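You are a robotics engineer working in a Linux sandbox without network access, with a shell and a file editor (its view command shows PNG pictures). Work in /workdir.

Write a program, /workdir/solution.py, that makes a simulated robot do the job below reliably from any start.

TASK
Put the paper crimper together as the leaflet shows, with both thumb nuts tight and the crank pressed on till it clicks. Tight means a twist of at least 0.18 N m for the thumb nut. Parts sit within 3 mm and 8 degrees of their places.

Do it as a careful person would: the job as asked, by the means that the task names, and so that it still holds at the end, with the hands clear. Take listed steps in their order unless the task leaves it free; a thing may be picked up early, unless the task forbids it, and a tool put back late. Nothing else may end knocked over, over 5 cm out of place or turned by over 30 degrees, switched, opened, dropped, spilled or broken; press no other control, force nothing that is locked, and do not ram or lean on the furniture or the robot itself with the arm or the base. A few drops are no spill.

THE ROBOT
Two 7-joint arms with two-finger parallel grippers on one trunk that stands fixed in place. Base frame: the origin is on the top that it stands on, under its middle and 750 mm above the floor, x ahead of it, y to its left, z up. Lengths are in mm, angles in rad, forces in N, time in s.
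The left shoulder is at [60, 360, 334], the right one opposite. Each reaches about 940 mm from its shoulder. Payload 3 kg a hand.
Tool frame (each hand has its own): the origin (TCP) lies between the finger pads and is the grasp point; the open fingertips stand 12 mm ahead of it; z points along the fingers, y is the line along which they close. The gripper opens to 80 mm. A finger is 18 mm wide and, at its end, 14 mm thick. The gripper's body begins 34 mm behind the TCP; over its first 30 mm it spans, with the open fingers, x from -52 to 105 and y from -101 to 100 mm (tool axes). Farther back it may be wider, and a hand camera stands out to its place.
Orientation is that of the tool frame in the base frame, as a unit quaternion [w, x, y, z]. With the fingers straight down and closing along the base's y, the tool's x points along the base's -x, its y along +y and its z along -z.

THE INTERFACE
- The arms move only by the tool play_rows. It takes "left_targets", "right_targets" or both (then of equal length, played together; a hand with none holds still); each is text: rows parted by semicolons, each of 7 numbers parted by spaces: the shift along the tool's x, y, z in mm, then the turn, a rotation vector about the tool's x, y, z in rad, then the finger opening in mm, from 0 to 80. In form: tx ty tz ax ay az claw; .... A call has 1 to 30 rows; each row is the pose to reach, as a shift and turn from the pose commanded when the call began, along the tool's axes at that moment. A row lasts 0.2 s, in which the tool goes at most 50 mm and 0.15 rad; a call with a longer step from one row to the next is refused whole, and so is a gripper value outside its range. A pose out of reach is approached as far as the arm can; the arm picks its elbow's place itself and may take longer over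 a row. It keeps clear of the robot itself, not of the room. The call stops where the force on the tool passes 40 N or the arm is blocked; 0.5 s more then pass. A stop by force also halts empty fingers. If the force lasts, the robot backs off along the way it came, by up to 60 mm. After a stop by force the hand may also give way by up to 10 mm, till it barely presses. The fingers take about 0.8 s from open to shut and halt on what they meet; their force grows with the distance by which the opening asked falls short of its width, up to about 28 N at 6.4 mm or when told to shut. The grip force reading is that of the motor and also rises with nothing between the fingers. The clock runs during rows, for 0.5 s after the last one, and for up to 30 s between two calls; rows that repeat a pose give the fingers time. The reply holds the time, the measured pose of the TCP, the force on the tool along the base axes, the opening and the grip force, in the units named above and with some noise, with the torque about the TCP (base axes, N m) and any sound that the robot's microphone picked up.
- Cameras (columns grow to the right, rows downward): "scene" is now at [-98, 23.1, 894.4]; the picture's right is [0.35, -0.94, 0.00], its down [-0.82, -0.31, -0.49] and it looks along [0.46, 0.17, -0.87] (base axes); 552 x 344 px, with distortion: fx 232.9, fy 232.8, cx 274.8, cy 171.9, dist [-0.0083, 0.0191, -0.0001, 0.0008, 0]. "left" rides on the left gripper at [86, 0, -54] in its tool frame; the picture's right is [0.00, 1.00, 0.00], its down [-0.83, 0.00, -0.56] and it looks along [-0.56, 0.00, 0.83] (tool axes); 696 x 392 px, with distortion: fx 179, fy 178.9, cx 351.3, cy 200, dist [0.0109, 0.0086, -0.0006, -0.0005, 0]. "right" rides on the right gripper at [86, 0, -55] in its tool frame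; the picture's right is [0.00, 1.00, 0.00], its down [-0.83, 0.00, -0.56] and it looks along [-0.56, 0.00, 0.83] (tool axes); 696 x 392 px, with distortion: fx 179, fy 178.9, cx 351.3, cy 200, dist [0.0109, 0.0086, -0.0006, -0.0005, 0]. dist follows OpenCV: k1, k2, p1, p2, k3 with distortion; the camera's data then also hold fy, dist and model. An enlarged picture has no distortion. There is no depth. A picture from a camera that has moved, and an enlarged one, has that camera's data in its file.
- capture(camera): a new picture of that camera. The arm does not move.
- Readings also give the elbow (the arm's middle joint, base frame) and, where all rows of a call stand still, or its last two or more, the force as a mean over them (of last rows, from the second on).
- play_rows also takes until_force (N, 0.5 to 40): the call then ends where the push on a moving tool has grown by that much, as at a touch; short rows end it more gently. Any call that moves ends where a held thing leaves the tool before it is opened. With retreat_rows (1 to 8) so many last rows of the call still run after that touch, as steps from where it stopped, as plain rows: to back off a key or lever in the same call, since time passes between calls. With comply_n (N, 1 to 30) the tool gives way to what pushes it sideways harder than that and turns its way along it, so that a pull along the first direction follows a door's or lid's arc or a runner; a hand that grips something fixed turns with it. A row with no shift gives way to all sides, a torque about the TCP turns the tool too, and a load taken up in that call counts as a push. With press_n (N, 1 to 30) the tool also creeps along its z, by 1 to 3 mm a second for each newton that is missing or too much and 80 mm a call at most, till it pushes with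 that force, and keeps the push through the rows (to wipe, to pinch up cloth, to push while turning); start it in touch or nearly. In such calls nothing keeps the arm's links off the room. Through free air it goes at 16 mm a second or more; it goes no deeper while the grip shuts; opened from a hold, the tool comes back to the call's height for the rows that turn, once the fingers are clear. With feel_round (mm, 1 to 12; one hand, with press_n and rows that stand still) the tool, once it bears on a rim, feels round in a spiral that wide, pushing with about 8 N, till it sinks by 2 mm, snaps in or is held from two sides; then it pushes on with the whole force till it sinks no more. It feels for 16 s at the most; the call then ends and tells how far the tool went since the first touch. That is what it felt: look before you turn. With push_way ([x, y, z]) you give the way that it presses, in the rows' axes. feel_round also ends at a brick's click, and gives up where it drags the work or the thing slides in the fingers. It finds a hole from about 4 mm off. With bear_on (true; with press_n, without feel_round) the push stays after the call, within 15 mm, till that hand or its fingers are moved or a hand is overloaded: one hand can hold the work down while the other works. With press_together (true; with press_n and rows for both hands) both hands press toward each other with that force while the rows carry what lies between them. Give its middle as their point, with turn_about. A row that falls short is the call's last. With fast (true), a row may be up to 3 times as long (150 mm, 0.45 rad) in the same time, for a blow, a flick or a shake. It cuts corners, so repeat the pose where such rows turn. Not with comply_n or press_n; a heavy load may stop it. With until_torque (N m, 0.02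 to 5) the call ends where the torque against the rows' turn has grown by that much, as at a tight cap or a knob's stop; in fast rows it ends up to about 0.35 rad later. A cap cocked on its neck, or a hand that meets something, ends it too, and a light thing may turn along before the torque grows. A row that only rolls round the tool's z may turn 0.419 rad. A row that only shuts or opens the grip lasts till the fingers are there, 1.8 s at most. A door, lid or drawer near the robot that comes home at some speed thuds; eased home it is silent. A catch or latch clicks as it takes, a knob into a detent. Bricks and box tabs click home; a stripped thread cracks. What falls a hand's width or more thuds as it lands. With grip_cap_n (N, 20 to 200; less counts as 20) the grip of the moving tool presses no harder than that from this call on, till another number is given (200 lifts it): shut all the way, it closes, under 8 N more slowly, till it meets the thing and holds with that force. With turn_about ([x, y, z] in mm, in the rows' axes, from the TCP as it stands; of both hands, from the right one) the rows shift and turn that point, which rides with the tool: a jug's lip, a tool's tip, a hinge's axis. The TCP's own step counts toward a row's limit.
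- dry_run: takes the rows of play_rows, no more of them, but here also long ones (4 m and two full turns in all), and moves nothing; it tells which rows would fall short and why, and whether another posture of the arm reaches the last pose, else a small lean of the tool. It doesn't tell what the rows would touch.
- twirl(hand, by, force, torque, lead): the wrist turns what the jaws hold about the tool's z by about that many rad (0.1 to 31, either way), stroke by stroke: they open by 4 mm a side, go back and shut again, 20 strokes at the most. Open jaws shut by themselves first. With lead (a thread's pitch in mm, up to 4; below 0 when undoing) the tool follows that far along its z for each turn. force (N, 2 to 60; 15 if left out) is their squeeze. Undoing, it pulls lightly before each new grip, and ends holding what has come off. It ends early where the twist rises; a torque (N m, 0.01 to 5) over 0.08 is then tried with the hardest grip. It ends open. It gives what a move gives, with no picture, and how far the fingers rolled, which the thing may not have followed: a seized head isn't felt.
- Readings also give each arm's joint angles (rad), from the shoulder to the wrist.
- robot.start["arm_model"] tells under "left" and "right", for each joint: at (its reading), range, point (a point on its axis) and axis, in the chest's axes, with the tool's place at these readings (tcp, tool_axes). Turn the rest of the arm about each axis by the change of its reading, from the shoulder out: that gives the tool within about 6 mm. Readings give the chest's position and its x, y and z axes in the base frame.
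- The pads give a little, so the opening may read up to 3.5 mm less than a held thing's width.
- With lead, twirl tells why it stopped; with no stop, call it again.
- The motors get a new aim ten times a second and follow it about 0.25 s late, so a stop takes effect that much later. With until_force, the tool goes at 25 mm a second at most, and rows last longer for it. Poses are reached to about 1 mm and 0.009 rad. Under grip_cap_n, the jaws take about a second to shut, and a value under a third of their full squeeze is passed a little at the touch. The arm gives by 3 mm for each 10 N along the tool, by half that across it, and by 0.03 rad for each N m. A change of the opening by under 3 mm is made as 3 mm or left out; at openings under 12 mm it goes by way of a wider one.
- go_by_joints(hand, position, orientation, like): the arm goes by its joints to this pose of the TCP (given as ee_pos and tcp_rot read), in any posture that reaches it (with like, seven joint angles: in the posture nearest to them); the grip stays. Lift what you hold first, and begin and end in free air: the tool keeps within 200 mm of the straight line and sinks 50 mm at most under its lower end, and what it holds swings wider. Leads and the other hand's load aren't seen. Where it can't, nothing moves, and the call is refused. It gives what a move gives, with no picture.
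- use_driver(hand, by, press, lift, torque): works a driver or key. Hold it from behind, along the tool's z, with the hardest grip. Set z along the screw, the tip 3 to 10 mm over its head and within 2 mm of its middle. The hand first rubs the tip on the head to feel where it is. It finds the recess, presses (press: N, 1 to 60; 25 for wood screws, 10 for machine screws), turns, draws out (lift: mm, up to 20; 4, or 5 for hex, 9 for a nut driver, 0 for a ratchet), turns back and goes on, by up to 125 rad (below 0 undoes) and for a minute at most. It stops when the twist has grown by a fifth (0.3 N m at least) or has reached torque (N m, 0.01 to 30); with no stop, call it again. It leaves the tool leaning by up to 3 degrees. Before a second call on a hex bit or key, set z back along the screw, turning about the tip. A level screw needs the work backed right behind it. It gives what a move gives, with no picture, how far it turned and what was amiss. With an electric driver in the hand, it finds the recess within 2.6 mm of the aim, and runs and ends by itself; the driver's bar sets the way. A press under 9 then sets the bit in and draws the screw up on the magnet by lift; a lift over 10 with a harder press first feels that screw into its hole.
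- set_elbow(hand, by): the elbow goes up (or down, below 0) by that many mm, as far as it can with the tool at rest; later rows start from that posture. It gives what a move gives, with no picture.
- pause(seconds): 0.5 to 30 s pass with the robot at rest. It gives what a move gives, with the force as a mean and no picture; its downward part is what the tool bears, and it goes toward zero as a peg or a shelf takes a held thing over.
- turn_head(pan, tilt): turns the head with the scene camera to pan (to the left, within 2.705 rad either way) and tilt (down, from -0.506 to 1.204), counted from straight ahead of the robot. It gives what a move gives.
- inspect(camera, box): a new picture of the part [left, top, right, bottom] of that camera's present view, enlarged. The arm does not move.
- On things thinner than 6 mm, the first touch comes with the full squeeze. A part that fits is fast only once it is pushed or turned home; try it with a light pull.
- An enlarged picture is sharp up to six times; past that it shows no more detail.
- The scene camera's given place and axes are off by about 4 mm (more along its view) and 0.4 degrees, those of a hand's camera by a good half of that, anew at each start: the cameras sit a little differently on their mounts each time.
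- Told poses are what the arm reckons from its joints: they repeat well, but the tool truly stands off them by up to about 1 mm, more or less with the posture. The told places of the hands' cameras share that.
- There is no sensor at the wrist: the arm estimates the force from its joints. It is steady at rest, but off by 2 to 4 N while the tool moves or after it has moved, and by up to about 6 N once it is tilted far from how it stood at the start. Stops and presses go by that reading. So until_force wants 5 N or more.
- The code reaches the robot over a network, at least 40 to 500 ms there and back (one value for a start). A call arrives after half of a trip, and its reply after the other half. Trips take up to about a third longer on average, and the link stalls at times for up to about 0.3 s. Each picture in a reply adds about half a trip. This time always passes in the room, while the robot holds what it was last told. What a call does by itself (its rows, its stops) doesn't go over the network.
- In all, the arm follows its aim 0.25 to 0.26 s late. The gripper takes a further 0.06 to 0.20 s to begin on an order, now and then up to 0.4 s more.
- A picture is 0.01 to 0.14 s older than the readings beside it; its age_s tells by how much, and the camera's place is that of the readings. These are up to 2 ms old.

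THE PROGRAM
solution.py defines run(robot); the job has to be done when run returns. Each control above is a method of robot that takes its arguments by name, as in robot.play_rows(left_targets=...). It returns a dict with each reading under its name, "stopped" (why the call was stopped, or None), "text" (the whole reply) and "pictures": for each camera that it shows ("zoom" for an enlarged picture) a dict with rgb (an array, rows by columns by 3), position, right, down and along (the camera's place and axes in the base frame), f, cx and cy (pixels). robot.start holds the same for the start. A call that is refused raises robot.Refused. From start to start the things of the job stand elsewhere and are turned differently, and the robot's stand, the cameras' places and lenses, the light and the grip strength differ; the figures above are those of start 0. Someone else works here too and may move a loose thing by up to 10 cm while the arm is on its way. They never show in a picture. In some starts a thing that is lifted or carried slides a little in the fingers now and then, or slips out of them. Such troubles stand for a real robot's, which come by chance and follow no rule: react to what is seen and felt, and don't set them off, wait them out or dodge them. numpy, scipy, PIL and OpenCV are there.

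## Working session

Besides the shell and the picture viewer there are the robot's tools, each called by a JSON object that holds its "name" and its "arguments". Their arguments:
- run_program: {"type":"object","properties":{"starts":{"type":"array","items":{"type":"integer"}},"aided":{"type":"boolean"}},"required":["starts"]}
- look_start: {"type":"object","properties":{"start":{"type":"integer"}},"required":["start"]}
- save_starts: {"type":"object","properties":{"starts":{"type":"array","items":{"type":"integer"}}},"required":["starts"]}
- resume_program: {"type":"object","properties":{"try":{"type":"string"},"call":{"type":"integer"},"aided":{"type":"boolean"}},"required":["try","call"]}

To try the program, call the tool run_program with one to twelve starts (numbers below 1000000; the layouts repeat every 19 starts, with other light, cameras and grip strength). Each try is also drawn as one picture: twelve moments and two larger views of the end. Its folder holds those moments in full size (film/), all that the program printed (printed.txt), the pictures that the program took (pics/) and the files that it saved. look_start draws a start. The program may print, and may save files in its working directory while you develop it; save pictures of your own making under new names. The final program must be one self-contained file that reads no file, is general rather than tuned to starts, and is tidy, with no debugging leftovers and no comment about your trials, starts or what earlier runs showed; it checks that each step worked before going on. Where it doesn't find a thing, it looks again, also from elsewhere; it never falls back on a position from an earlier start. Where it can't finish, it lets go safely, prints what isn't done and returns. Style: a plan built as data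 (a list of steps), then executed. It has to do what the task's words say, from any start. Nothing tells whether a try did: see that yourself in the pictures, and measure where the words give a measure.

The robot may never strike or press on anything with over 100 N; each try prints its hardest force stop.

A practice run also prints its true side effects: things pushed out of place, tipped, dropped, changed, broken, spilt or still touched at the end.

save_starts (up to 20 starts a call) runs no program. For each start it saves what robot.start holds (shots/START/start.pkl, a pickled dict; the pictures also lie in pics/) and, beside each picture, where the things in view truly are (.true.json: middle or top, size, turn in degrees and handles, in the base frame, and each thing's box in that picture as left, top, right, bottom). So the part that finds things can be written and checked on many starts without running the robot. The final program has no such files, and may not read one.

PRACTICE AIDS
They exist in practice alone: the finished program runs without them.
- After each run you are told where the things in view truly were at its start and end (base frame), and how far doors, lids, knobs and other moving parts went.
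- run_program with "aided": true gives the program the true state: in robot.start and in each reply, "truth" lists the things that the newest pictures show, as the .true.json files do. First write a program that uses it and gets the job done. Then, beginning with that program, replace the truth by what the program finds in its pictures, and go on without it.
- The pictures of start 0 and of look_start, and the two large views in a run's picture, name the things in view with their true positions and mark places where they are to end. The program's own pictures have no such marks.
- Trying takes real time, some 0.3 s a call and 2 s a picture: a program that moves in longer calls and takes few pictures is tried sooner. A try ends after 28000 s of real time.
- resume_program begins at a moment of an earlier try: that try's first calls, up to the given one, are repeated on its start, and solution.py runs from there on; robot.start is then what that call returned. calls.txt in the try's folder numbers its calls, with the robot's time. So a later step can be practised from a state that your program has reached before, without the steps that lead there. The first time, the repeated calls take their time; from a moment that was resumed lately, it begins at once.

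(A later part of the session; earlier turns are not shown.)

{"name": "run_program", "arguments": {"starts": [124,125,126,127,128,129,130,131,132,133,134,135]}}

```text
start 124: the program ran to its end; ended at 799 s after 520 calls; force stops 0; side effects: none; picture: runs/048_start124/film.png
truly, at the start (base frame, mm): crimper base middle [269.0, 99.0, 38.0], turned -88.0 degrees; idler roller middle [230.0, 324.0, 30.0], turned -44.0 degrees; drive roller middle [172.0, 248.0, 38.0], turned -171.0 degrees; spacer sleeve middle [264.0, -81.0, 26.0], turned 134.0 degrees; spacer sleeve middle [363.0, -149.0, 26.0], turned -129.0 degrees; bridge plate middle [307.0, 317.0, 22.0], turned -87.0 degrees; thumb nut middle [262.0, -180.0, 13.0], turned -73.0 degrees; thumb nut middle [168.0, -195.0, 13.0], turned 57.0 degrees; crank middle [255.0, -132.0, 15.0], turned 12.0 degrees; glue nozzle middle [480.0, -345.0, 169.0], turned to 120.0 degrees (shut 0.0, open 120.0); glue bottle collar middle [480.0, -345.0, 150.0], turned -128.0 degrees; glue bottle middle [480.0, -345.0, 78.0], turned -128.0 degrees; narrow three-petal cone middle [600.0, -310.0, 27.0], its own corners [[574.0, -282.0, 2.0], [588.0, -348.0, 2.0], [625.0, -338.0, 2.0], [630.0, -283.0, 1.0]], 67% lying open; flattened three-petal cone middle [600.0, -210.0, 12.0], its own corners [[592.0, -189.0, 1.0], [565.0, -238.0, 0.0], [651.0, -254.0, 5.0], [597.0, -189.0, 3.0]], 64% lying open; crimper leaflet middle [493.0, 98.0, 133.0], turned -92.0 degrees; wide three-petal cone middle [600.0, -410.0, 18.0], its own corners [[564.0, -376.0, 16.0], [572.0, -450.0, 9.0], [591.0, -450.0, 30.0], [625.0, -404.0, 3.0]], 52% lying open
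truly, at the end (base frame, mm): crimper base middle [268.0, 101.0, 38.0], turned -87.0 degrees; idler roller middle [267.0, 122.0, 41.0], turned -135.0 degrees; drive roller middle [270.0, 80.0, 49.0], turned -153.0 degrees; spacer sleeve middle [272.0, 37.0, 35.0], turned -70.0 degrees; bridge plate middle [269.0, 101.0, 59.0], turned -87.0 degrees; thumb nut middle [265.0, 164.0, 70.0], turned -74.0 degrees; thumb nut middle [272.0, 37.0, 70.0], turned 33.0 degrees; crank middle [274.0, 64.0, 90.0], turned -74.0 degrees; art brush middle [-60.0, -590.0, 5.0], turned -90.0 degrees
truly, parts that move: glue nozzle turns from 0 (shut) to 120 (open) degrees: 120 at the start, 120 to 120 on the way, 120 at the end
The paper crimper is put together.

start 125: the program ran to its end; ended at 1239 s after 739 calls; force stops 0; side effects: none; picture: runs/048_start125/film.png
truly, at the start (base frame, mm): crimper base middle [267.0, 104.0, 38.0], turned -93.0 degrees; idler roller middle [248.0, 319.0, 30.0], turned 95.0 degrees; drive roller middle [213.0, 247.0, 38.0], turned -90.0 degrees; spacer sleeve middle [301.0, -68.0, 26.0], turned 68.0 degrees; spacer sleeve middle [288.0, -238.0, 8.0], turned 0.0 degrees; bridge plate middle [310.0, 295.0, 22.0], turned -90.0 degrees; thumb nut middle [345.0, -203.0, 13.0], turned 75.0 degrees; thumb nut middle [232.0, -89.0, 13.0], turned 31.0 degrees; crank middle [349.0, -32.0, 13.0], turned -90.0 degrees; glue nozzle middle [480.0, -345.0, 169.0], turned to 120.0 degrees (shut 0.0, open 120.0); glue bottle collar middle [480.0, -345.0, 150.0], turned -128.0 degrees; wide two-petal cone middle [710.0, -230.0, 11.0], its own corners [[680.0, -223.0, 23.0], [700.0, -257.0, 1.0], [711.0, -264.0, 15.0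], [728.0, -215.0, 4.0]], 48% lying open; flattened three-petal cone middle [600.0, -210.0, 12.0], its own corners [[592.0, -189.0, 1.0], [565.0, -238.0, 0.0], [651.0, -254.0, 5.0], [597.0, -188.0, 3.0]], 64% lying open; crimper leaflet middle [497.0, 150.0, 133.0], turned -93.0 degrees; narrow three-petal cone middle [600.0, -310.0, 27.0], its own corners [[574.0, -282.0, 2.0], [588.0, -348.0, 2.0], [625.0, -338.0, 2.0], [630.0, -283.0, 1.0]], 67% lying open; narrow two-petal cone middle [710.0, -310.0, 7.0], its own corners [[684.0, -315.0, 15.0], [684.0, -317.0, 9.0], [709.0, -336.0, 11.0], [723.0, -296.0, 4.0]], 100% lying open
truly, at the end (base frame, mm): crimper base middle [267.0, 103.0, 38.0], turned -94.0 degrees; idler roller middle [268.0, 124.0, 41.0], turned 63.0 degrees; drive roller middle [265.0, 81.0, 49.0], turned -81.0 degrees; spacer sleeve middle [262.0, 38.0, 35.0], turned 105.0 degrees; bridge plate middle [266.0, 103.0, 59.0], turned -94.0 degrees; thumb nut middle [271.0, 167.0, 70.0], turned 138.0 degrees; thumb nut middle [262.0, 39.0, 70.0], turned -107.0 degrees; crank middle [268.0, 65.0, 90.0], turned -81.0 degrees; art brush middle [-60.0, -590.0, 5.0], turned -90.0 degrees
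truly, parts that move: glue nozzle turns from 0 (shut) to 120 (open) degrees: 120 at the start, 120 to 120 on the way, 120 at the end
idler roller on the white pin: the idler roller is no longer in the hand
idler roller on the white pin: the idler roller is no longer in the hand
second thumb nut on its post: the thumb nut is no longer in the hand
second thumb nut on its post: the thumb nut is no longer in the hand
second thumb nut on its post: the thumb nut is not where it was seen
The paper crimper is put together.

start 126: the program ran to its end; ended at 756 s after 517 calls; force stops 1, the hardest at 40 N; side effects: none; picture: runs/048_start126/film.png
truly, at the start (base frame, mm): crimper base middle [315.0, 40.0, 38.0], turned -90.0 degrees; idler roller middle [224.0, 298.0, 30.0], turned 171.0 degrees; drive roller middle [248.0, 166.0, 38.0], turned -104.0 degrees; spacer sleeve middle [241.0, -81.0, 26.0], turned 136.0 degrees; spacer sleeve middle [360.0, -208.0, 26.0], turned -93.0 degrees; bridge plate middle [360.0, 245.0, 22.0], turned -90.0 degrees; thumb nut middle [209.0, -155.0, 11.0], turned 98.0 degrees; thumb nut middle [362.0, -83.0, 13.0], turned -116.0 degrees; crank middle [361.0, -247.0, 14.0], turned 169.0 degrees; glue nozzle middle [530.0, -395.0, 169.0], turned to 120.0 degrees (shut 0.0, open 120.0); glue bottle collar middle [530.0, -395.0, 150.0], turned -128.0 degrees; crimper leaflet middle [548.0, 75.0, 133.0], turned -85.0 degrees; glue bottle middle [530.0, -395.0, 78.0], turned -128.0 degrees; narrow three-petal cone middle [650.0, -360.0, 27.0], its own corners [[624.0, -332.0, 2.0], [638.0, -398.0, 2.0], [675.0, -388.0, 2.0], [680.0, -333.0, 1.0]], 67% lying open; flattened three-petal cone middle [650.0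, -260.0, 12.0], its own corners [[642.0, -239.0, 1.0], [615.0, -288.0, 0.0], [701.0, -304.0, 5.0], [647.0, -239.0, 3.0]], 64% lying open; wide three-petal cone middle [650.0, -460.0, 18.0], its own corners [[614.0, -426.0, 16.0], [622.0, -500.0, 9.0], [641.0, -500.0, 30.0], [675.0, -454.0, 3.0]], 52% lying open
truly, at the end (base frame, mm): crimper base middle [314.0, 41.0, 38.0], turned -91.0 degrees; idler roller middle [314.0, 63.0, 41.0], turned 117.0 degrees; drive roller middle [314.0, 21.0, 49.0], turned -51.0 degrees; bridge plate middle [314.0, 42.0, 59.0], turned -91.0 degrees; thumb nut middle [313.0, -23.0, 70.0], turned 69.0 degrees; thumb nut middle [315.0, 105.0, 70.0], turned -116.0 degrees; crank middle [318.0, 4.0, 90.0], turned -78.0 degrees
truly, parts that move: glue nozzle turns from 0 (shut) to 120 (open) degrees: 120 at the start, 120 to 120 on the way, 120 at the end; sixty second key slides from 0 (shut) to 2 (open) mm: -0 at the start, -0 to -0 on the way, -0 at the end; thirty second key slides from 0 (shut) to 2 (open) mm: -0 at the start, -0 to -0 on the way, -0 at the end
The paper crimper is put together.

start 127: the program ran to its end; ended at 958 s after 556 calls; force stops 0; side effects: none; picture: runs/048_start127/film.png
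truly, at the start (base frame, mm): crimper base middle [265.0, -10.0, 38.0], turned -90.0 degrees; idler roller middle [197.0, 277.0, 30.0], turned 21.0 degrees; drive roller middle [234.0, 117.0, 38.0], turned 87.0 degrees; spacer sleeve middle [187.0, -136.0, 26.0], turned 8.0 degrees; spacer sleeve middle [355.0, -100.0, 8.0], turned 4.0 degrees; bridge plate middle [310.0, 195.0, 22.0], turned -90.0 degrees; thumb nut middle [290.0, -140.0, 13.0], turned -166.0 degrees; thumb nut middle [278.0, -299.0, 13.0], turned 168.0 degrees; crank middle [213.0, -314.0, 11.0], turned 150.0 degrees; glue nozzle middle [480.0, -445.0, 169.0], turned to 120.0 degrees (shut 0.0, open 120.0); glue bottle collar middle [480.0, -445.0, 150.0], turned -128.0 degrees; glue bottle middle [480.0, -445.0, 78.0], turned -128.0 degrees; crimper leaflet middle [498.0, -15.0, 133.0], turned -91.0 degrees; flattened three-petal cone middle [600.0, -310.0, 12.0], its own corners [[592.0, -289.0, 1.0], [565.0, -338.0, 0.0], [651.0, -354.0, 5.0], [597.0, -289.0, 3.0]], 64% lying open; narrow three-petal cone middle [600.0, -410.0, 27.0], its own corners [[574.0, -382.0, 2.0], [588.0, -448.0, 2.0], [625.0, -438.0, 2.0], [630.0, -383.0, 1.0]], 67% lying open; wide three-petal cone middle [600.0, -510.0, 18.0], its own corners [[564.0, -476.0, 16.0], [572.0, -550.0, 9.0], [591.0, -550.0, 30.0], [625.0, -504.0, 3.0]], 52% lying open
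truly, at the end (base frame, mm): crimper base middle [265.0, -12.0, 38.0], turned -91.0 degrees; idler roller middle [265.0, 9.0, 41.0], turned -38.0 degrees; drive roller middle [264.0, -33.0, 49.0], turned 102.0 degrees; bridge plate middle [265.0, -12.0, 59.0], turned -92.0 degrees; thumb nut middle [264.0, -76.0, 70.0], turned -176.0 degrees; thumb nut middle [266.0, 52.0, 70.0], turned 135.0 degrees; crank middle [267.0, -50.0, 90.0], turned -79.0 degrees; art brush middle [-60.0, -690.0, 5.0], turned -90.0 degrees
truly, parts that move: glue nozzle turns from 0 (shut) to 120 (open) degrees: 120 at the start, 120 to 120 on the way, 120 at the end; glue gun trigger slides from 0 (shut) to 12 (open) mm: -0 at the start, -0 to -0 on the way, -0 at the end
first thumb nut on its post: the thumb nut is no longer in the hand
The paper crimper is put together.

start 128: the program ran to its end; ended at 846 s after 536 calls; force stops 0; side effects: none; picture: runs/048_start128/film.png
truly, at the start (base frame, mm): crimper base middle [301.0, 42.0, 38.0], turned -90.0 degrees; idler roller middle [243.0, 325.0, 30.0], turned -147.0 degrees; drive roller middle [237.0, 172.0, 38.0], turned 73.0 degrees; spacer sleeve middle [325.0, -280.0, 8.0], turned -1.0 degrees; spacer sleeve middle [402.0, -122.0, 26.0], turned -1.0 degrees; bridge plate middle [360.0, 245.0, 22.0], turned -90.0 degrees; thumb nut middle [224.0, -133.0, 13.0], turned -105.0 degrees; thumb nut middle [380.0, -211.0, 13.0], turned -57.0 degrees; crank middle [258.0, -241.0, 15.0], turned 175.0 degrees; glue nozzle middle [530.0, -395.0, 169.0], turned to 120.0 degrees (shut 0.0, open 120.0); glue bottle collar middle [530.0, -395.0, 150.0], turned -128.0 degrees; glue bottle middle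 [530.0, -395.0, 78.0], turned -128.0 degrees; crimper leaflet middle [548.0, 40.0, 133.0], turned -89.0 degrees; glue dish middle [610.0, 395.0, 18.0], turned -90.0 degrees; bud vase middle [740.0, 450.0, 70.0], turned -90.0 degrees; narrow three-petal cone middle [650.0, -360.0, 27.0], its own corners [[624.0, -332.0, 2.0], [638.0, -398.0, 2.0], [675.0, -388.0, 2.0], [680.0, -333.0, 1.0]], 67% lying open
truly, at the end (base frame, mm): crimper base middle [300.0, 42.0, 38.0], turned -92.0 degrees; idler roller middle [300.0, 63.0, 41.0], turned -146.0 degrees; drive roller middle [300.0, 21.0, 49.0], turned 3.0 degrees; spacer sleeve middle [298.0, -22.0, 35.0], turned 97.0 degrees; bridge plate middle [300.0, 43.0, 59.0], turned -92.0 degrees; thumb nut middle [298.0, -22.0, 70.0], turned -129.0 degrees; thumb nut middle [302.0, 106.0, 70.0], turned -27.0 degrees; crank middle [303.0, 5.0, 90.0], turned -80.0 degrees
truly, parts that move: glue nozzle turns from 0 (shut) to 120 (open) degrees: 120 at the start, 120 to 120 on the way, 120 at the end; sixty second key slides from 0 (shut) to 2 (open) mm: -0 at the start, -0 to -0 on the way, -0 at the end; thirty second key slides from 0 (shut) to 2 (open) mm: -0 at the start, -0 to -0 on the way, -0 at the end
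The paper crimper is put together.

start 129: the program ran to its end; ended at 850 s after 544 calls; force stops 0; side effects: none; picture: runs/048_start129/film.png
truly, at the start (base frame, mm): crimper base middle [302.0, 38.0, 38.0], turned -88.0 degrees; idler roller middle [256.0, 345.0, 28.0], turned 21.0 degrees; drive roller middle [219.0, 219.0, 38.0], turned -135.0 degrees; spacer sleeve middle [222.0, -245.0, 26.0], turned -170.0 degrees; spacer sleeve middle [195.0, -141.0, 8.0], turned -85.0 degrees; bridge plate middle [360.0, 245.0, 22.0], turned -90.0 degrees; thumb nut middle [413.0, -222.0, 13.0], turned 44.0 degrees; thumb nut middle [339.0, -170.0, 13.0], turned -4.0 degrees; crank middle [318.0, -247.0, 13.0], turned 87.0 degrees; glue nozzle middle [530.0, -395.0, 169.0], turned to 120.0 degrees (shut 0.0, open 120.0); glue bottle collar middle [530.0, -395.0, 150.0], turned -128.0 degrees; crimper leaflet middle [540.0, 125.0, 133.0], turned -92.0 degrees; glue bottle middle [530.0, -395.0, 78.0], turned -128.0 degrees; narrow three-petal cone middle [650.0, -360.0, 27.0], its own corners [[624.0, -332.0, 2.0], [638.0, -398.0, 2.0], [675.0, -388.0, 2.0], [680.0, -333.0, 1.0]], 67% lying open; flattened three-petal cone middle [650.0, -260.0, 12.0], its own corners [[642.0, -239.0, 1.0], [615.0, -288.0, 0.0], [701.0, -304.0, 5.0], [647.0, -238.0, 3.0]], 64% lying open; wide three-petal cone middle [650.0, -460.0, 18.0], its own corners [[614.0, -426.0, 16.0], [622.0, -500.0, 9.0], [641.0, -499.0, 30.0], [675.0, -454.0, 3.0]], 52% lying open
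truly, at the end (base frame, mm): crimper base middle [302.0, 39.0, 38.0], turned -89.0 degrees; idler roller middle [301.0, 60.0, 41.0], turned -32.0 degrees; drive roller middle [303.0, 18.0, 49.0], turned -129.0 degrees; bridge plate middle [302.0, 39.0, 59.0], turned -89.0 degrees; thumb nut middle [301.0, 103.0, 70.0], turned -155.0 degrees; thumb nut middle [303.0, -25.0, 70.0], turned -41.0 degrees; crank middle [307.0, 1.0, 90.0], turned -77.0 degrees
truly, parts that move: glue nozzle turns from 0 (shut) to 120 (open) degrees: 120 at the start, 120 to 120 on the way, 120 at the end; sixty second key slides from 0 (shut) to 2 (open) mm: -0 at the start, -0 to -0 on the way, -0 at the end; thirty second key slides from 0 (shut) to 2 (open) mm: -0 at the start, -0 to -0 on the way, -0 at the end
second thumb nut on its post: the fingers did not close on the thumb nut
The paper crimper is put together.

start 130: the program ran to its end; ended at 859 s after 574 calls; force stops 0; side effects: none; picture: runs/048_start130/film.png
truly, at the start (base frame, mm): crimper base middle [309.0, 96.0, 38.0], turned 84.0 degrees; idler roller middle [229.0, 381.0, 30.0], turned -24.0 degrees; drive roller middle [374.0, 359.0, 36.0], turned 163.0 degrees; spacer sleeve middle [263.0, -41.0, 26.0], turned 122.0 degrees; spacer sleeve middle [348.0, -151.0, 26.0], turned -163.0 degrees; bridge plate middle [310.0, 295.0, 22.0], turned -90.0 degrees; thumb nut middle [321.0, -204.0, 10.0], turned -54.0 degrees; thumb nut middle [273.0, -204.0, 10.0], turned 61.0 degrees; crank middle [287.0, -95.0, 15.0], turned 123.0 degrees; glue nozzle middle [480.0, -345.0, 169.0], turned to 120.0 degrees (shut 0.0, open 120.0); glue bottle collar middle [480.0, -345.0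, 150.0], turned -128.0 degrees; crimper leaflet middle [491.0, 100.0, 133.0], turned -92.0 degrees; glue bottle middle [480.0, -345.0, 78.0], turned -128.0 degrees; flattened three-petal cone middle [600.0, -210.0, 12.0], its own corners [[592.0, -189.0, 1.0], [565.0, -238.0, 0.0], [651.0, -254.0, 5.0], [597.0, -189.0, 3.0]], 64% lying open; narrow three-petal cone middle [600.0, -310.0, 27.0], its own corners [[574.0, -282.0, 2.0], [588.0, -348.0, 2.0], [625.0, -338.0, 2.0], [630.0, -283.0, 1.0]], 67% lying open; glue dish middle [560.0, 445.0, 18.0], turned -90.0 degrees
truly, at the end (base frame, mm): crimper base middle [307.0, 99.0, 38.0], turned 84.0 degrees; idler roller middle [305.0, 78.0, 41.0], turned -73.0 degrees; drive roller middle [309.0, 119.0, 49.0], turned -5.0 degrees; spacer sleeve middle [314.0, 162.0, 35.0], turned -132.0 degrees; bridge plate middle [307.0, 98.0, 59.0], turned -96.0 degrees; thumb nut middle [301.0, 35.0, 70.0], turned -32.0 degrees; thumb nut middle [314.0, 162.0, 70.0], turned -62.0 degrees; crank middle [308.0, 136.0, 90.0], turned 96.0 degrees; art brush middle [-60.0, -590.0, 5.0], turned -90.0 degrees
truly, parts that move: glue nozzle turns from 0 (shut) to 120 (open) degrees: 120 at the start, 120 to 120 on the way, 120 at the end
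The paper crimper is put together.

start 131: the program ran to its end; ended at 825 s after 565 calls; force stops 0; side effects: none; picture: runs/048_start131/film.png
truly, at the start (base frame, mm): crimper base middle [307.0, 95.0, 38.0], turned -87.0 degrees; idler roller middle [201.0, 370.0, 28.0], turned 18.0 degrees; drive roller middle [286.0, 295.0, 38.0], turned -113.0 degrees; spacer sleeve middle [251.0, -188.0, 26.0], turned 141.0 degrees; spacer sleeve middle [358.0, -146.0, 26.0], turned 38.0 degrees; bridge plate middle [360.0, 295.0, 22.0], turned -90.0 degrees; thumb nut middle [244.0, -107.0, 13.0], turned -93.0 degrees; thumb nut middle [393.0, -213.0, 10.0], turned -146.0 degrees; crank middle [322.0, -216.0, 11.0], turned 69.0 degrees; glue nozzle middle [530.0, -345.0, 169.0], turned to 120.0 degrees (shut 0.0, open 120.0); glue bottle collar middle [530.0, -345.0, 150.0], turned -128.0 degrees; glue bottle middle [530.0, -345.0, 78.0], turned -128.0 degrees; narrow three-petal cone middle [650.0, -310.0, 27.0], its own corners [[624.0, -282.0, 2.0], [638.0, -348.0, 2.0], [675.0, -338.0, 2.0], [680.0, -283.0, 1.0]], 67% lying open; crimper leaflet middle [549.0, 71.0, 133.0], turned -89.0 degrees; wide three-petal cone middle [650.0, -410.0, 18.0], its own corners [[614.0, -376.0, 16.0], [622.0, -450.0, 9.0], [641.0, -449.0, 30.0], [675.0, -404.0, 3.0]], 52% lying open; flattened three-petal cone middle [650.0, -210.0, 12.0], its own corners [[642.0, -189.0, 1.0], [615.0, -238.0, 0.0], [701.0, -254.0, 5.0], [647.0, -188.0, 3.0]], 64% lying open
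truly, at the end (base frame, mm): crimper base middle [307.0, 94.0, 38.0], turned -88.0 degrees; idler roller middle [306.0, 115.0, 41.0], turned -112.0 degrees; drive roller middle [308.0, 73.0, 49.0], turned -124.0 degrees; spacer sleeve middle [310.0, 30.0, 35.0], turned 26.0 degrees; bridge plate middle [307.0, 94.0, 59.0], turned -88.0 degrees; thumb nut middle [304.0, 158.0, 70.0], turned -97.0 degrees; thumb nut middle [309.0, 30.0, 70.0], turned 70.0 degrees; crank middle [312.0, 56.0, 90.0], turned -74.0 degrees
truly, parts that move: glue nozzle turns from 0 (shut) to 120 (open) degrees: 120 at the start, 120 to 120 on the way, 120 at the end
The paper crimper is put together.

start 132: the program ran to its end; ended at 753 s after 535 calls; force stops 0; side effects: none; picture: runs/048_start132/film.png
truly, at the start (base frame, mm): crimper base middle [312.0, 1.0, 38.0], turned -87.0 degrees; idler roller middle [288.0, 265.0, 30.0], turned -112.0 degrees; drive roller middle [212.0, 167.0, 38.0], turned -67.0 degrees; spacer sleeve middle [423.0, -270.0, 20.0], turned -161.0 degrees; spacer sleeve middle [391.0, -314.0, 8.0], turned 17.0 degrees; bridge plate middle [353.0, 219.0, 22.0], turned -88.0 degrees; thumb nut middle [265.0, -161.0, 13.0], turned 28.0 degrees; thumb nut middle [339.0, -248.0, 13.0], turned 44.0 degrees; crank middle [262.0, -315.0, 12.0], turned 66.0 degrees; glue nozzle middle [530.0, -445.0, 169.0], turned to 120.0 degrees (shut 0.0, open 120.0); glue bottle collar middle [530.0, -445.0, 150.0], turned -128.0 degrees; glue bottle middle [530.0, -445.0, 78.0], turned -128.0 degrees; crimper leaflet middle [541.0, 13.0, 133.0], turned -90.0 degrees; narrow three-petal cone middle [650.0, -410.0, 27.0], its own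 corners [[624.0, -382.0, 2.0], [638.0, -448.0, 2.0], [675.0, -438.0, 2.0], [680.0, -383.0, 1.0]], 67% lying open; wide three-petal cone middle [650.0, -510.0, 18.0], its own corners [[614.0, -476.0, 16.0], [622.0, -550.0, 9.0], [641.0, -549.0, 30.0], [675.0, -504.0, 3.0]], 52% lying open; bird house ornament middle [559.0, -707.0, 138.0], turned -144.0 degrees
truly, at the end (base frame, mm): crimper base middle [311.0, 2.0, 38.0], turned -88.0 degrees; idler roller middle [310.0, 23.0, 41.0], turned -139.0 degrees; drive roller middle [312.0, -19.0, 49.0], turned 4.0 degrees; spacer sleeve middle [308.0, 66.0, 35.0], turned -66.0 degrees; bridge plate middle [311.0, 2.0, 59.0], turned -88.0 degrees; thumb nut middle [314.0, -62.0, 70.0], turned -38.0 degrees; thumb nut middle [308.0, 66.0, 70.0], turned 34.0 degrees; crank middle [316.0, -35.0, 90.0], turned -75.0 degrees
truly, parts that move: glue nozzle turns from 0 (shut) to 120 (open) degrees: 120 at the start, 120 to 120 on the way, 120 at the end; thirty second key slides from 0 (shut) to 2 (open) mm: -0 at the start, -0 to -0 on the way, -0 at the end; sixty second key slides from 0 (shut) to 2 (open) mm: -0 at the start, -0 to -0 on the way, -0 at the end
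The paper crimper is put together.

start 133: the program ran to its end; ended at 739 s after 512 calls; force stops 0; side effects: none; picture: runs/048_start133/film.png
truly, at the start (base frame, mm): crimper base middle [254.0, 84.0, 38.0], turned -89.0 degrees; drive roller middle [179.0, 261.0, 38.0], turned -5.0 degrees; spacer sleeve middle [224.0, -71.0, 26.0], turned -101.0 degrees; spacer sleeve middle [212.0, -29.0, 26.0], turned 135.0 degrees; bridge plate middle [310.0, 295.0, 22.0], turned -90.0 degrees; thumb nut middle [281.0, -192.0, 13.0], turned 120.0 degrees; thumb nut middle [332.0, -41.0, 13.0], turned 94.0 degrees; crank middle [275.0, -92.0, 15.0], turned -111.0 degrees; glue nozzle middle [480.0, -345.0, 169.0], turned to 120.0 degrees (shut 0.0, open 120.0); orange middle [647.0, -526.0, 106.0], turned -41.0 degrees; glue bottle collar middle [480.0, -345.0, 150.0], turned -128.0 degrees; orange middle [674.0, -591.0, 164.0], turned -90.0 degrees; one-petal cone middle [710.0, -370.0, 6.0], its own corners [[694.0, -359.0, 13.0], [692.0, -381.0, 11.0], [726.0, -372.0, 2.0], [727.0, -369.0, 2.0]], 84% lying open; narrow two-petal cone middle [710.0, -310.0, 7.0], its own corners [[684.0, -315.0, 15.0], [684.0, -317.0, 9.0], [709.0, -336.0, 11.0], [723.0, -296.0, 4.0]], 100% lying open; orange middle [721.0, -577.0, 101.0], turned -91.0 degrees; narrow three-petal cone middle [600.0, -310.0, 27.0], its own corners [[574.0, -282.0, 2.0], [588.0, -348.0, 2.0], [625.0, -338.0, 2.0], [630.0, -283.0, 1.0]], 67% lying open
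truly, at the end (base frame, mm): crimper base middle [255.0, 86.0, 38.0], turned -90.0 degrees; idler roller middle [255.0, 107.0, 41.0], turned -167.0 degrees; drive roller middle [255.0, 64.0, 49.0], turned 2.0 degrees; spacer sleeve middle [254.0, 22.0, 35.0], turned 129.0 degrees; bridge plate middle [255.0, 85.0, 59.0], turned -91.0 degrees; thumb nut middle [255.0, 22.0, 70.0], turned 132.0 degrees; thumb nut middle [255.0, 150.0, 70.0], turned 104.0 degrees; crank middle [259.0, 48.0, 90.0], turned -76.0 degrees; art brush middle [-60.0, -590.0, 5.0], turned -90.0 degrees
truly, parts that move: glue nozzle turns from 0 (shut) to 120 (open) degrees: 120 at the start, 120 to 120 on the way, 120 at the end
The paper crimper is put together.

start 134: the program ran to its end; ended at 773 s after 538 calls; force stops 0; side effects: none; picture: runs/048_start134/film.png
truly, at the start (base frame, mm): crimper base middle [311.0, 44.0, 38.0], turned -84.0 degrees; idler roller middle [265.0, 329.0, 30.0], turned 91.0 degrees; drive roller middle [269.0, 218.0, 38.0], turned -41.0 degrees; spacer sleeve middle [368.0, -73.0, 26.0], turned -91.0 degrees; spacer sleeve middle [330.0, -198.0, 26.0], turned 19.0 degrees; bridge plate middle [360.0, 245.0, 22.0], turned -90.0 degrees; thumb nut middle [248.0, -182.0, 13.0], turned 157.0 degrees; thumb nut middle [350.0, -256.0, 8.0], turned -166.0 degrees; crank middle [282.0, -246.0, 13.0], turned -113.0 degrees; glue nozzle middle [530.0, -395.0, 169.0], turned to 120.0 degrees (shut 0.0, open 120.0); glue bottle collar middle [530.0, -395.0, 150.0], turned -128.0 degrees; crimper leaflet middle [546.0, 21.0, 133.0], turned -96.0 degrees; glue bottle middle [530.0, -395.0, 78.0], turned -128.0 degrees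; glue dish middle [610.0, 395.0, 18.0], turned -90.0 degrees; bud vase middle [740.0, 450.0, 70.0], turned -90.0 degrees; narrow three-petal cone middle [650.0, -360.0, 27.0], its own corners [[624.0, -332.0, 2.0], [638.0, -398.0, 2.0], [675.0, -388.0, 2.0], [680.0, -333.0, 1.0]], 67% lying open
truly, at the end (base frame, mm): crimper base middle [310.0, 44.0, 38.0], turned -85.0 degrees; idler roller middle [308.0, 66.0, 41.0], turned 47.0 degrees; drive roller middle [313.0, 24.0, 49.0], turned 6.0 degrees; bridge plate middle [311.0, 44.0, 59.0], turned -85.0 degrees; thumb nut middle [316.0, -19.0, 70.0], turned 137.0 degrees; thumb nut middle [304.0, 108.0, 70.0], turned -137.0 degrees; crank middle [318.0, 8.0, 90.0], turned -72.0 degrees
truly, parts that move: glue nozzle turns from 0 (shut) to 120 (open) degrees: 120 at the start, 120 to 120 on the way, 120 at the end; sixty second key slides from 0 (shut) to 2 (open) mm: -0 at the start, -0 to -0 on the way, -0 at the end; thirty second key slides from 0 (shut) to 2 (open) mm: -0 at the start, -0 to -0 on the way, -0 at the end
The paper crimper is put together.

start 135: the program ran to its end; ended at 785 s after 502 calls; force stops 0; side effects: none; picture: runs/048_start135/film.png
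truly, at the start (base frame, mm): crimper base middle [315.0, 40.0, 38.0], turned -90.0 degrees; idler roller middle [220.0, 238.0, 30.0], turned -16.0 degrees; drive roller middle [210.0, 153.0, 36.0], turned -115.0 degrees; spacer sleeve middle [405.0, -205.0, 26.0], turned 18.0 degrees; spacer sleeve middle [224.0, -276.0, 8.0], turned 179.0 degrees; bridge plate middle [360.0, 245.0, 22.0], turned -90.0 degrees; thumb nut middle [206.0, -137.0, 8.0], turned 139.0 degrees; thumb nut middle [262.0, -181.0, 13.0], turned -47.0 degrees; crank middle [285.0, -77.0, 12.0], turned -32.0 degrees; glue nozzle middle [530.0, -395.0, 169.0], turned to 120.0 degrees (shut 0.0, open 120.0); glue bottle collar middle [530.0, -395.0, 150.0], turned -128.0 degrees; crimper leaflet middle [544.0, 30.0, 133.0], turned -93.0 degrees; glue bottle middle [530.0, -395.0, 78.0], turned -128.0 degrees; narrow three-petal cone middle [650.0, -360.0, 27.0], its own corners [[624.0, -332.0, 2.0], [638.0, -398.0, 2.0], [675.0, -388.0, 2.0], [680.0, -333.0, 1.0]], 67% lying open; flattened three-petal cone middle [650.0, -260.0, 12.0], its own corners [[642.0, -239.0, 1.0], [615.0, -288.0, 0.0], [701.0, -304.0, 5.0], [647.0, -239.0, 3.0]], 64% lying open; wide three-petal cone middle [650.0, -460.0, 18.0], its own corners [[614.0, -426.0, 16.0], [622.0, -500.0, 9.0], [641.0, -500.0, 30.0], [675.0, -454.0, 3.0]], 52% lying open
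truly, at the end (base frame, mm): crimper base middle [314.0, 41.0, 38.0], turned -91.0 degrees; idler roller middle [314.0, 62.0, 41.0], turned -112.0 degrees; drive roller middle [314.0, 20.0, 49.0], turned -55.0 degrees; spacer sleeve middle [315.0, 105.0, 35.0], turned 79.0 degrees; bridge plate middle [313.0, 41.0, 59.0], turned -91.0 degrees; thumb nut middle [315.0, 105.0, 70.0], turned 178.0 degrees; thumb nut middle [313.0, -23.0, 70.0], turned -77.0 degrees; crank middle [317.0, 3.0, 90.0], turned -78.0 degrees
truly, parts that move: glue nozzle turns from 0 (shut) to 120 (open) degrees: 120 at the start, 120 to 120 on the way, 120 at the end
The paper crimper is put together.
```

```bash
cd /workdir && md5sum solution.py /tmp/solution_v2.py && ls runs/048_start126 runs/048_start126/film && head -5 runs/048_start126/calls.txt | cut -c1-260; grep -n -iE "stop|force" runs/048_start126/calls.txt | grep -v until_force | head; cat dev/measure5.py | head -60
```

```text
e935ba8f9d8f18dfd175a123add48707  solution.py
e935ba8f9d8f18dfd175a123add48707  /tmp/solution_v2.py
runs/048_start126:
calls.txt
film
film.png
pics
printed.txt
solution.py

runs/048_start126/film:
00_0s.png
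01_39s.png
02_68s.png
03_104s.png
04_133s.png
05_187s.png
06_239s.png
07_334s.png
08_416s.png
09_573s.png
10_674s.png
11_756s.png
1 1.5 s play_rows
2 4.5 s go_by_joints
3 7.9 s go_by_joints
4 9.2 s play_rows
5 11.5 s go_by_joints
from measure import *
eyes=pickle.load(open('dev/eyes.pkl','rb'))
def board(d,kind):
    cv=[outline(rect(-90,90,-100,100),6,30)];cy=[];bx=[(-90,90,-100,100,0,6)]
    if kind==0:
        a,b,c,e,f,g,y1,y2,y3,h1,h2,h3,r1,r2,r3,bx0,by,bh=d
        cy=[(a,y1,r1,6,h1),(b,y1,r1,6,h1),(c,y2,r2,6,h2),(e,y2,r2,6,h2),(f,y3,r3,6,h3)]
        cv+=[outline(rect(g-bx0,g+bx0,y3-by,y3+by),bh,4)]
    else:
        a,y1,r1,h1,g,gw,y0,y2,bh=d
        cy=[(-a,y1,r1,6,h1),(a,y1,r1,6,h1)]
        for s in(-1,1): cv+=[outline(rect(s*g-gw,s*g+gw,y0,y2),bh,4)]
    cv+=[ring(x,y,h,r,16) for x,y,r,_,h in cy]
    return Model(cv,cy,bx,[(*c,6) for c in cy])
for r,c0,c1 in(('005_start2',[315,-165,0],[315,245,0]),('007_start9',[315,-165,0],[315,245,0]),('007_start16',[264,-108,0],[265,295,0])):
  log=pickle.load(open(f'runs/{r}/log.pkl','rb'))
  for kind,side,c,d0 in((0,'left',c0,[-50,36,-50,36,-35,0,-70,-3,65,21,15,18,3,3,3,4,6,24]),(1,'right',c1,[48,-50,3.5,19,40,4,24,30,22])):
    zs=[z for z in log if z['side']==side and z['tag'][:4]!='base']; e=eyes[r,side]
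    vs=[View(z,twist(np.r_[e[:3],e[3:]/100])) for z in zs]; Cs=[v.T for v in vs]
    B=pose(c)@turn('z',-90)
    def build(x):
        T=B@twist(np.r_[x[:3],0,0,x[3]/100]); m=board(x[4:],kind); return [(C,m,T) for C in Cs]
    x,er=bundle(vs,np.r_[np.zeros(4),d0],build,(3,3,2,1.5,1,.7),np.r_[1,1,.3,1,[.3 if v in(3,3.5,4) else 2 for v in d0]])
    print(r,x[:4],x[4:].round(1),'%.2f'%er)
    if kind==0 and r[-1]=='6': ims=[draw(v,m,T) for v,(C,m,T) in zip(vs,build(x))][:4]
    if kind==1 and r[-1]=='9': im2=[draw(v,m,T) for v,(C,m,T) in zip(vs,build(x))][3:5]
grid(ims+im2,'dev/m1.png',3,.7)
```

View /workdir/runs/048_start126/film.png

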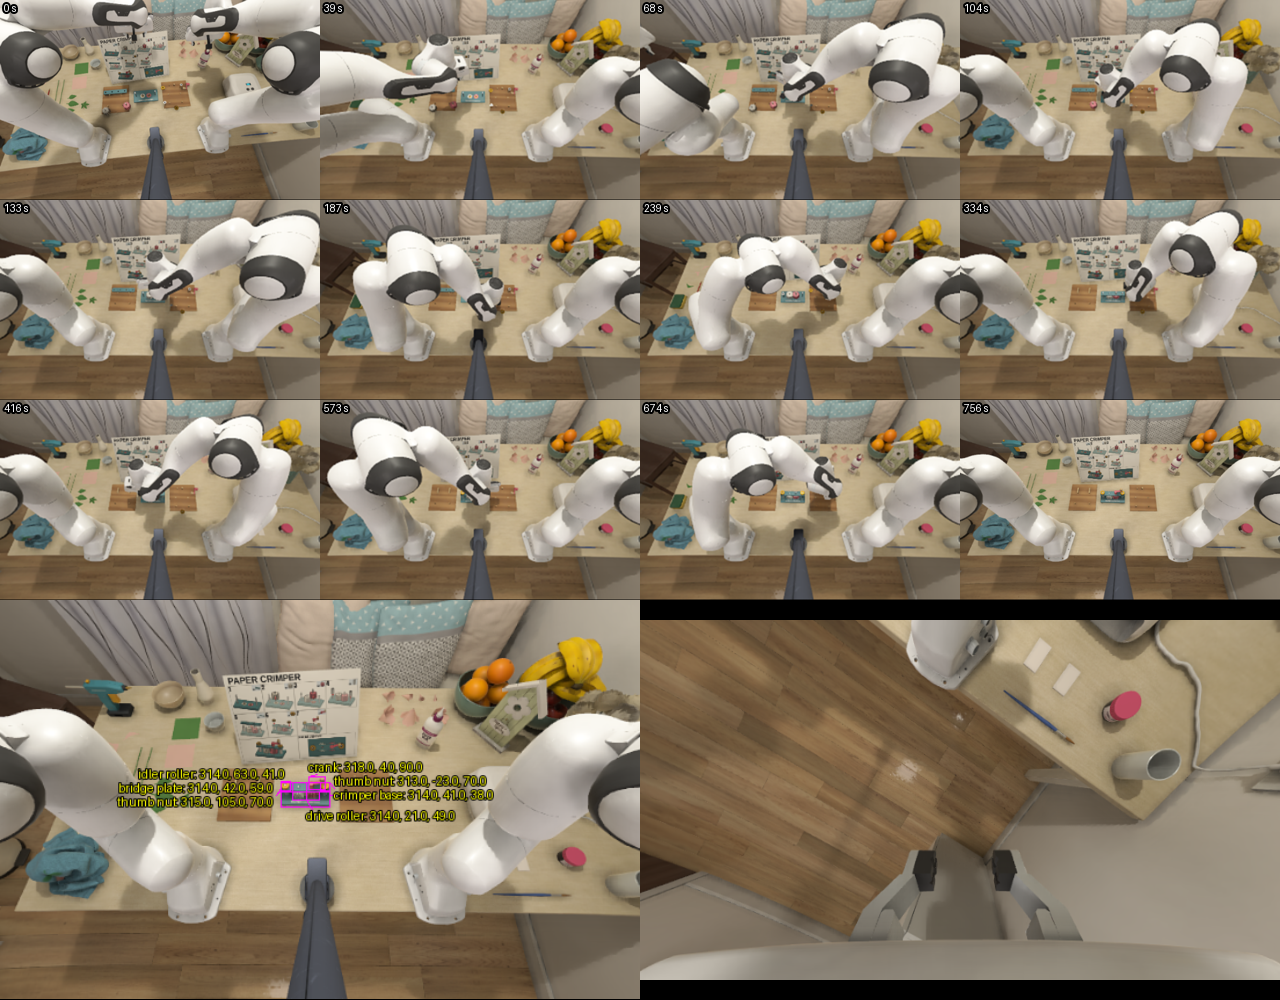

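```bash
cd /workdir && cat > dev/ends.py <<'E'
import sys,glob,cv2,numpy as np
ims=[]
for r in sorted(glob.glob('runs/%s_start*'%sys.argv[1])):
    f=sorted(glob.glob(r+'/pics/*_zoom.png'),key=lambda f:int(f.split('/')[-1].split('_')[0]))[-2]
    im=cv2.resize(cv2.imread(f),(520,293)); cv2.putText(im,r[-3:],(6,26),0,0.9,(0,255,255),2); ims.append(im)
cv2.imwrite('/tmp/m.png',np.vstack([np.hstack(ims[i:i+3]) for i in range(0,12,3)]))
E
python3 dev/ends.py 048; cat runs/048_start126/printed.txt; sed -n 1,517p runs/048_start126/calls.txt | awk '{printf "%s:%s:%s ", $1,$2,substr($4,1,4)} END{print ""}' | fold -w 230 | tail -12; sed -n 60,240p src/50_arm.py
```

```text
The paper crimper is put together.
p 335:492.1:play 336:492.3:insp 337:495.8:play 338:499.8:go_b 339:500.0:insp 340:500.2:dry_ 341:501.1:play 342:504.3:play 343:505.6:play 344:506.9:play 345:508.3:play 346:511.1:go_b 347:512.7:play 348:512.9:insp 349:514.2:play 350
:514.3:insp 351:514.8:insp 352:515.8:dry_ 353:516.6:play 354:517.5:play 355:519.5:play 356:526.5:play 357:527.8:play 358:529.0:play 359:529.9:play 360:531.2:play 361:531.3:insp 362:532.7:play 363:532.8:insp 364:538.4:go_b 365:541.
0:go_b 366:542.3:play 367:542.5:insp 368:543.8:play 369:544.0:insp 370:544.6:dry_ 371:545.4:play 372:547.1:play 373:548.3:play 374:551.6:play 375:553.2:play 376:555.9:play 377:556.8:play 378:558.4:play 379:561.1:play 380:562.4:pla
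y 381:565.0:play 382:566.3:play 383:568.9:play 384:570.2:play 385:572.9:play 386:574.1:play 387:576.8:play 388:578.0:play 389:580.7:play 390:581.9:play 391:584.6:play 392:585.8:play 393:588.5:play 394:590.0:play 395:592.6:play 396
:593.9:play 397:596.6:play 398:597.8:play 399:600.9:play 400:602.2:play 401:604.9:play 402:606.3:play 403:609.0:play 404:610.2:play 405:612.9:play 406:614.1:play 407:616.5:play 408:617.8:play 409:619.8:play 410:620.7:play 411:622.
0:play 412:622.8:play 413:623.7:play 414:624.5:play 415:625.4:play 416:626.2:play 417:627.1:play 418:627.9:play 419:628.8:play 420:629.6:play 421:630.5:play 422:631.4:play 423:632.3:play 424:633.6:play 425:635.0:play 426:636.5:pla
y 427:639.5:play 428:640.8:play 429:642.9:play 430:644.4:play 431:645.3:play 432:646.2:play 433:647.0:play 434:647.9:play 435:648.8:play 436:649.6:play 437:650.5:play 438:651.3:play 439:652.8:play 440:654.1:play 441:654.9:play 442
:656.2:play 443:656.4:insp 444:657.7:play 445:657.9:insp 446:661.2:play 447:663.4:go_b 448:664.7:play 449:664.9:insp 450:666.2:play 451:666.4:insp 452:669.3:play 453:672.7:go_b 454:672.8:insp 455:673.0:dry_ 456:673.9:play 457:677.
1:play 458:678.4:play 459:679.6:play 460:681.1:play 461:683.5:go_b 462:685.3:go_b 463:686.7:play 464:686.8:insp 465:688.2:play 466:688.3:insp 467:688.8:insp 468:690.4:dry_ 469:691.4:play 470:692.2:play 471:694.7:play 472:696.1:pla
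y 473:698.0:play 474:699.3:play 475:700.1:play 476:701.5:play 477:701.7:insp 478:703.0:play 479:703.1:insp 480:705.0:play 481:707.7:go_b 482:708.9:go_b 483:710.2:play 484:710.3:insp 485:711.7:play 486:711.8:insp 487:712.4:dry_ 488
:713.6:play 489:718.8:play 490:720.2:play 491:721.5:play 492:721.7:insp 493:723.0:play 494:723.2:insp 495:725.2:play 496:727.0:go_b 497:731.2:go_b 498:732.5:play 499:732.6:insp 500:734.0:play 501:734.2:insp 502:735.0:dry_ 503:735.
8:play 504:737.5:play 505:738.9:play 506:740.5:play 507:741.8:play 508:743.0:play 509:744.1:play 510:744.3:insp 511:745.4:play 512:745.5:insp 513:747.4:play 514:750.4:go_b 515:752.5:go_b 516:755.9:go_b 
        axes = np.array(model['axis']) @ chest[:3, :3].T
        self.axes = axes / norm(axes, axis=1)[:, None]
        self.skews = np.array([np.cross(np.eye(3), axis) for axis in self.axes])
        tool = Rotation.from_matrix(np.array(model['tool_axes']).T).as_matrix()
        self.tool = chest @ pose(model['tcp'], tool)

    def forward(self, q):
        """Tool poses, and a point on each joint's axis and that axis."""
        T = np.tile(np.eye(4), (len(q), 1, 1))
        points, axes = np.empty((2, len(q), 7, 3))
        for i, skew in enumerate(self.skews):
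            R = T[:, :3, :3]
            points[:, i], axes[:, i] = R @ self.points[i] + T[:, :3, 3], R @ self.axes[i]
            angle = (q[:, i] - self.at[i])[:, None, None]
            R = R @ (np.eye(3) + np.sin(angle) * skew + (1 - np.cos(angle)) * (skew @ skew))
            T[:, :3, :3], T[:, :3, 3] = R, points[:, i] - R @ self.points[i]
        return T @ self.tool, points, axes

    def solve(self, goals, q, rounds=45):
        """Postures near q that reach the goals, and what share of the margins they keep (or -1)."""
        middle, half = (self.low + self.high) / 2, (self.high - self.low) / 2
        for left in range(rounds, 0, -1):
            T, points, axes = self.forward(q)
            turns = Rotation.from_matrix(goals[:, :3, :3] @ T[:, :3, :3].transpose(0, 2, 1))
            error = np.c_[(goals - T)[:, :3, 3] / 300, turns.as_rotvec()]
            Jt = np.concatenate([np.cross(axes, T[:, None, :3, 3] - points) / 300, axes], 2)
            J = Jt.transpose(0, 2, 1)
            u = (q - middle) / half
            ease = -0.25 * (left > 6) * (u ** 5 + u * [0, 0, 0.5, 0, 0, 0, 0])
            rest = error[..., None] - J @ ease[..., None]
            step = ease + (Jt @ np.linalg.solve(J @ Jt + 1e-3 * np.eye(6), rest))[..., 0]
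            step *= 0.4 / np.maximum(np.abs(step).max(1, keepdims=True), 0.4)
            q = np.clip(q + step, self.low, self.high)
        room = (np.minimum(q - self.low, self.high - q) / JOINT_MARGINS).min(1)
        return q, np.where(np.abs(error).max(1) < 0.004, room, -1.0)

    def stages(self, start, end):
        """The postures in which to stop while the joints turn steadily from one to another.

        Where the tool would stray far from the straight line, the robot takes a way of its own.
        """
        between = np.linspace(start, end, 17)
        points = self.forward(between)[0][:, :3, 3]
        astray = cdist(points, np.linspace(points[0], points[-1], 17)).min(1).max()
        if astray < 160 and points[:, 2].min() > points[::16, 2].min() - 35:
            return [end]
        return self.stages(start, between[8]) + self.stages(between[8], end)


def rows_text(rows):
    return ';'.join(' '.join(f'{value:.4f}' for value in row) for row in rows)


class Arm:
    """One arm, its hand's camera, and the thing that it holds.

    That is the `load`, at `hold` in the tool frame; `taken_from` is the pose in which it lay.
    Rows count from the pose last commanded, so that pose is kept in `aim`.
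    """

    def __init__(self, link, side):
        self.link, self.side = link, side
        self.chain, self.camera = Chain(link.readings, side), Camera(link, side)
        self.mount = inv(self.tool) @ camera_pose(link.readings['pictures'][side])
        self.aim, self.opening = self.tool, 80
        self.load = self.hold = self.taken_from = None

    def read(self, name):
        return self.link.readings[f'{self.side}_{name}']

    @property
    def tool(self):
        w, *xyz = self.read('tcp_rot')
        return pose(self.read('ee_pos') + self.camera.offset,
                    Rotation.from_quat([*xyz, w]).as_matrix())

    @property
    def posture(self):
        return np.array(self.read('joint angles'))

    @property
    def twist_felt(self):
        """The torque against a roll about the tool's z."""
        return -np.dot(self.read('torque'), self.tool[:3, 2])

    @property
    def parked(self):
        return np.abs(self.posture - PARKED).max() < 0.35

    def settle(self, reply, aim):
        """Takes in a move's reply; tells whether the move ran to its end."""
        complete = not reply['stopped'] and 'out of reach' not in reply['text']
        lag = untwist(inv(self.tool) @ aim)
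        most = np.repeat([0.7, 0.006], 3) * (1 if norm(self.read('ft_force')) < 6 else 10)
        self.aim = self.tool @ twist(np.clip(lag, -most, most) * complete)
        if self.load:
            self.load.pose = self.tool @ self.hold
            if self.read('width') < 4:
                lost, self.load = self.load, None
                raise Setback(f'the {lost.kind} is no longer in the hand')
        return complete

    def play(self, rows, **options):
        reply = self.link.call('play_rows', **{f'{self.side}_targets': rows_text(rows)}, **options)
        self.opening = rows[-1][6]
        complete = self.settle(reply, self.aim @ twist(np.array(rows[-1][:6])))
        if 'press_n' in options:
            self.aim = self.tool
        return complete

    def move(self, goal, step=45, **options):
        """Goes straight to the goal, by so many mm a row; tells whether it got there."""
        while True:
            way = untwist(inv(self.aim) @ goal)
            if abs(way[5]) > 0.3 and norm(way[:3]) < 1 and norm(way[3:5]) < 0.01:
                return self.roll(way[5], **options)
            count = max(1, int(np.ceil(max(norm(way[:3]) / step, norm(way[3:]) / 0.14))))
            rows = [[*way * k / count, self.opening] for k in range(1, min(count, 30) + 1)]
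            if not self.play(rows, **options):
                return False
            if count <= 30:
                return True

    def can_move(self, goal):
        rows = rows_text([[*untwist(inv(self.aim) @ goal), self.opening]])
        reply = self.link.call('dry_run', **{f'{self.side}_targets': rows})
        return 'would fall short' not in reply['text']

    def roll(self, angle, advance=0.0, **options):
        """Turns about the tool's z and advances along it."""
        count = int(np.ceil(abs(angle) / 0.41))
        return self.play([[0, 0, advance * k / count, 0, 0, angle * k / count, self.opening]
                          for k in range(1, count + 1)], **options)

    def set_fingers(self, opening):
        self.play([[0, 0, 0, 0, 0, 0, opening]] * 2)
        return self.read('width')

    def go(self, posture, goal=None):
        """Goes by the joints to a posture, and tells whether it got there.

        The goal, if given, is the tool's exact pose in that posture.
        """
        goal = self.chain.forward(np.array([posture]))[0][0] if goal is None else goal
        *xyz, w = Rotation.from_matrix(goal[:3, :3]).as_quat().tolist()
        try:
            reply = self.link.call('go_by_joints', hand=self.side, like=list(map(float, posture)),
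                                   position=(goal[:3, 3] - self.camera.offset).tolist(),
                                   orientation=[w, *xyz])
        except Setback:
            return self.glide(posture) and self.move(goal)
        if not self.settle(reply, goal):
            raise Setback(f'the {self.side} arm was stopped on its way')
        return True

    def glide(self, posture):
        """Takes the tool along the same way in rows, which may pass nearer to the other arm."""
        count = int(np.abs(posture - self.posture).sum() / 0.01) + 2
        poses = self.chain.forward(np.linspace(self.posture, posture, count))[0]
        poses = shift(*self.camera.offset) @ poses
        steps = np.array([untwist(inv(a) @ b) for a, b in zip(poses, poses[1:])])
        shares = np.maximum(norm(steps[:, :3], axis=1) / 32, norm(steps[:, 3:], axis=1) / 0.11)
        marks = poses[1:][np.diff(shares.cumsum().astype(int), append=-1) != 0]
        for leg in np.array_split(marks, len(marks) // 16 + 1):
            if not self.play([[*untwist(inv(self.aim) @ T), self.opening] for T in leg]):
                return False
        return True

    def look(self, points, margin):
        view = self.camera.enlarge(self.tool @ self.mount, points, margin)
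        view.screens = [(finger_shape(round(self.read('width'), 1)), self.tool)]
        view.screens += [tuple(self.load)] if self.load else []
        return view


def folded(swing, roll=0.0):
    """A posture with the hand high up and near the shoulder."""
    return np.array([swing, -0.6, 0, 2.42, 0, 1.32, roll])


PARKED = np.array([-2.55, -0.2, 0, 2.15, 0, 1.6, 0])
```

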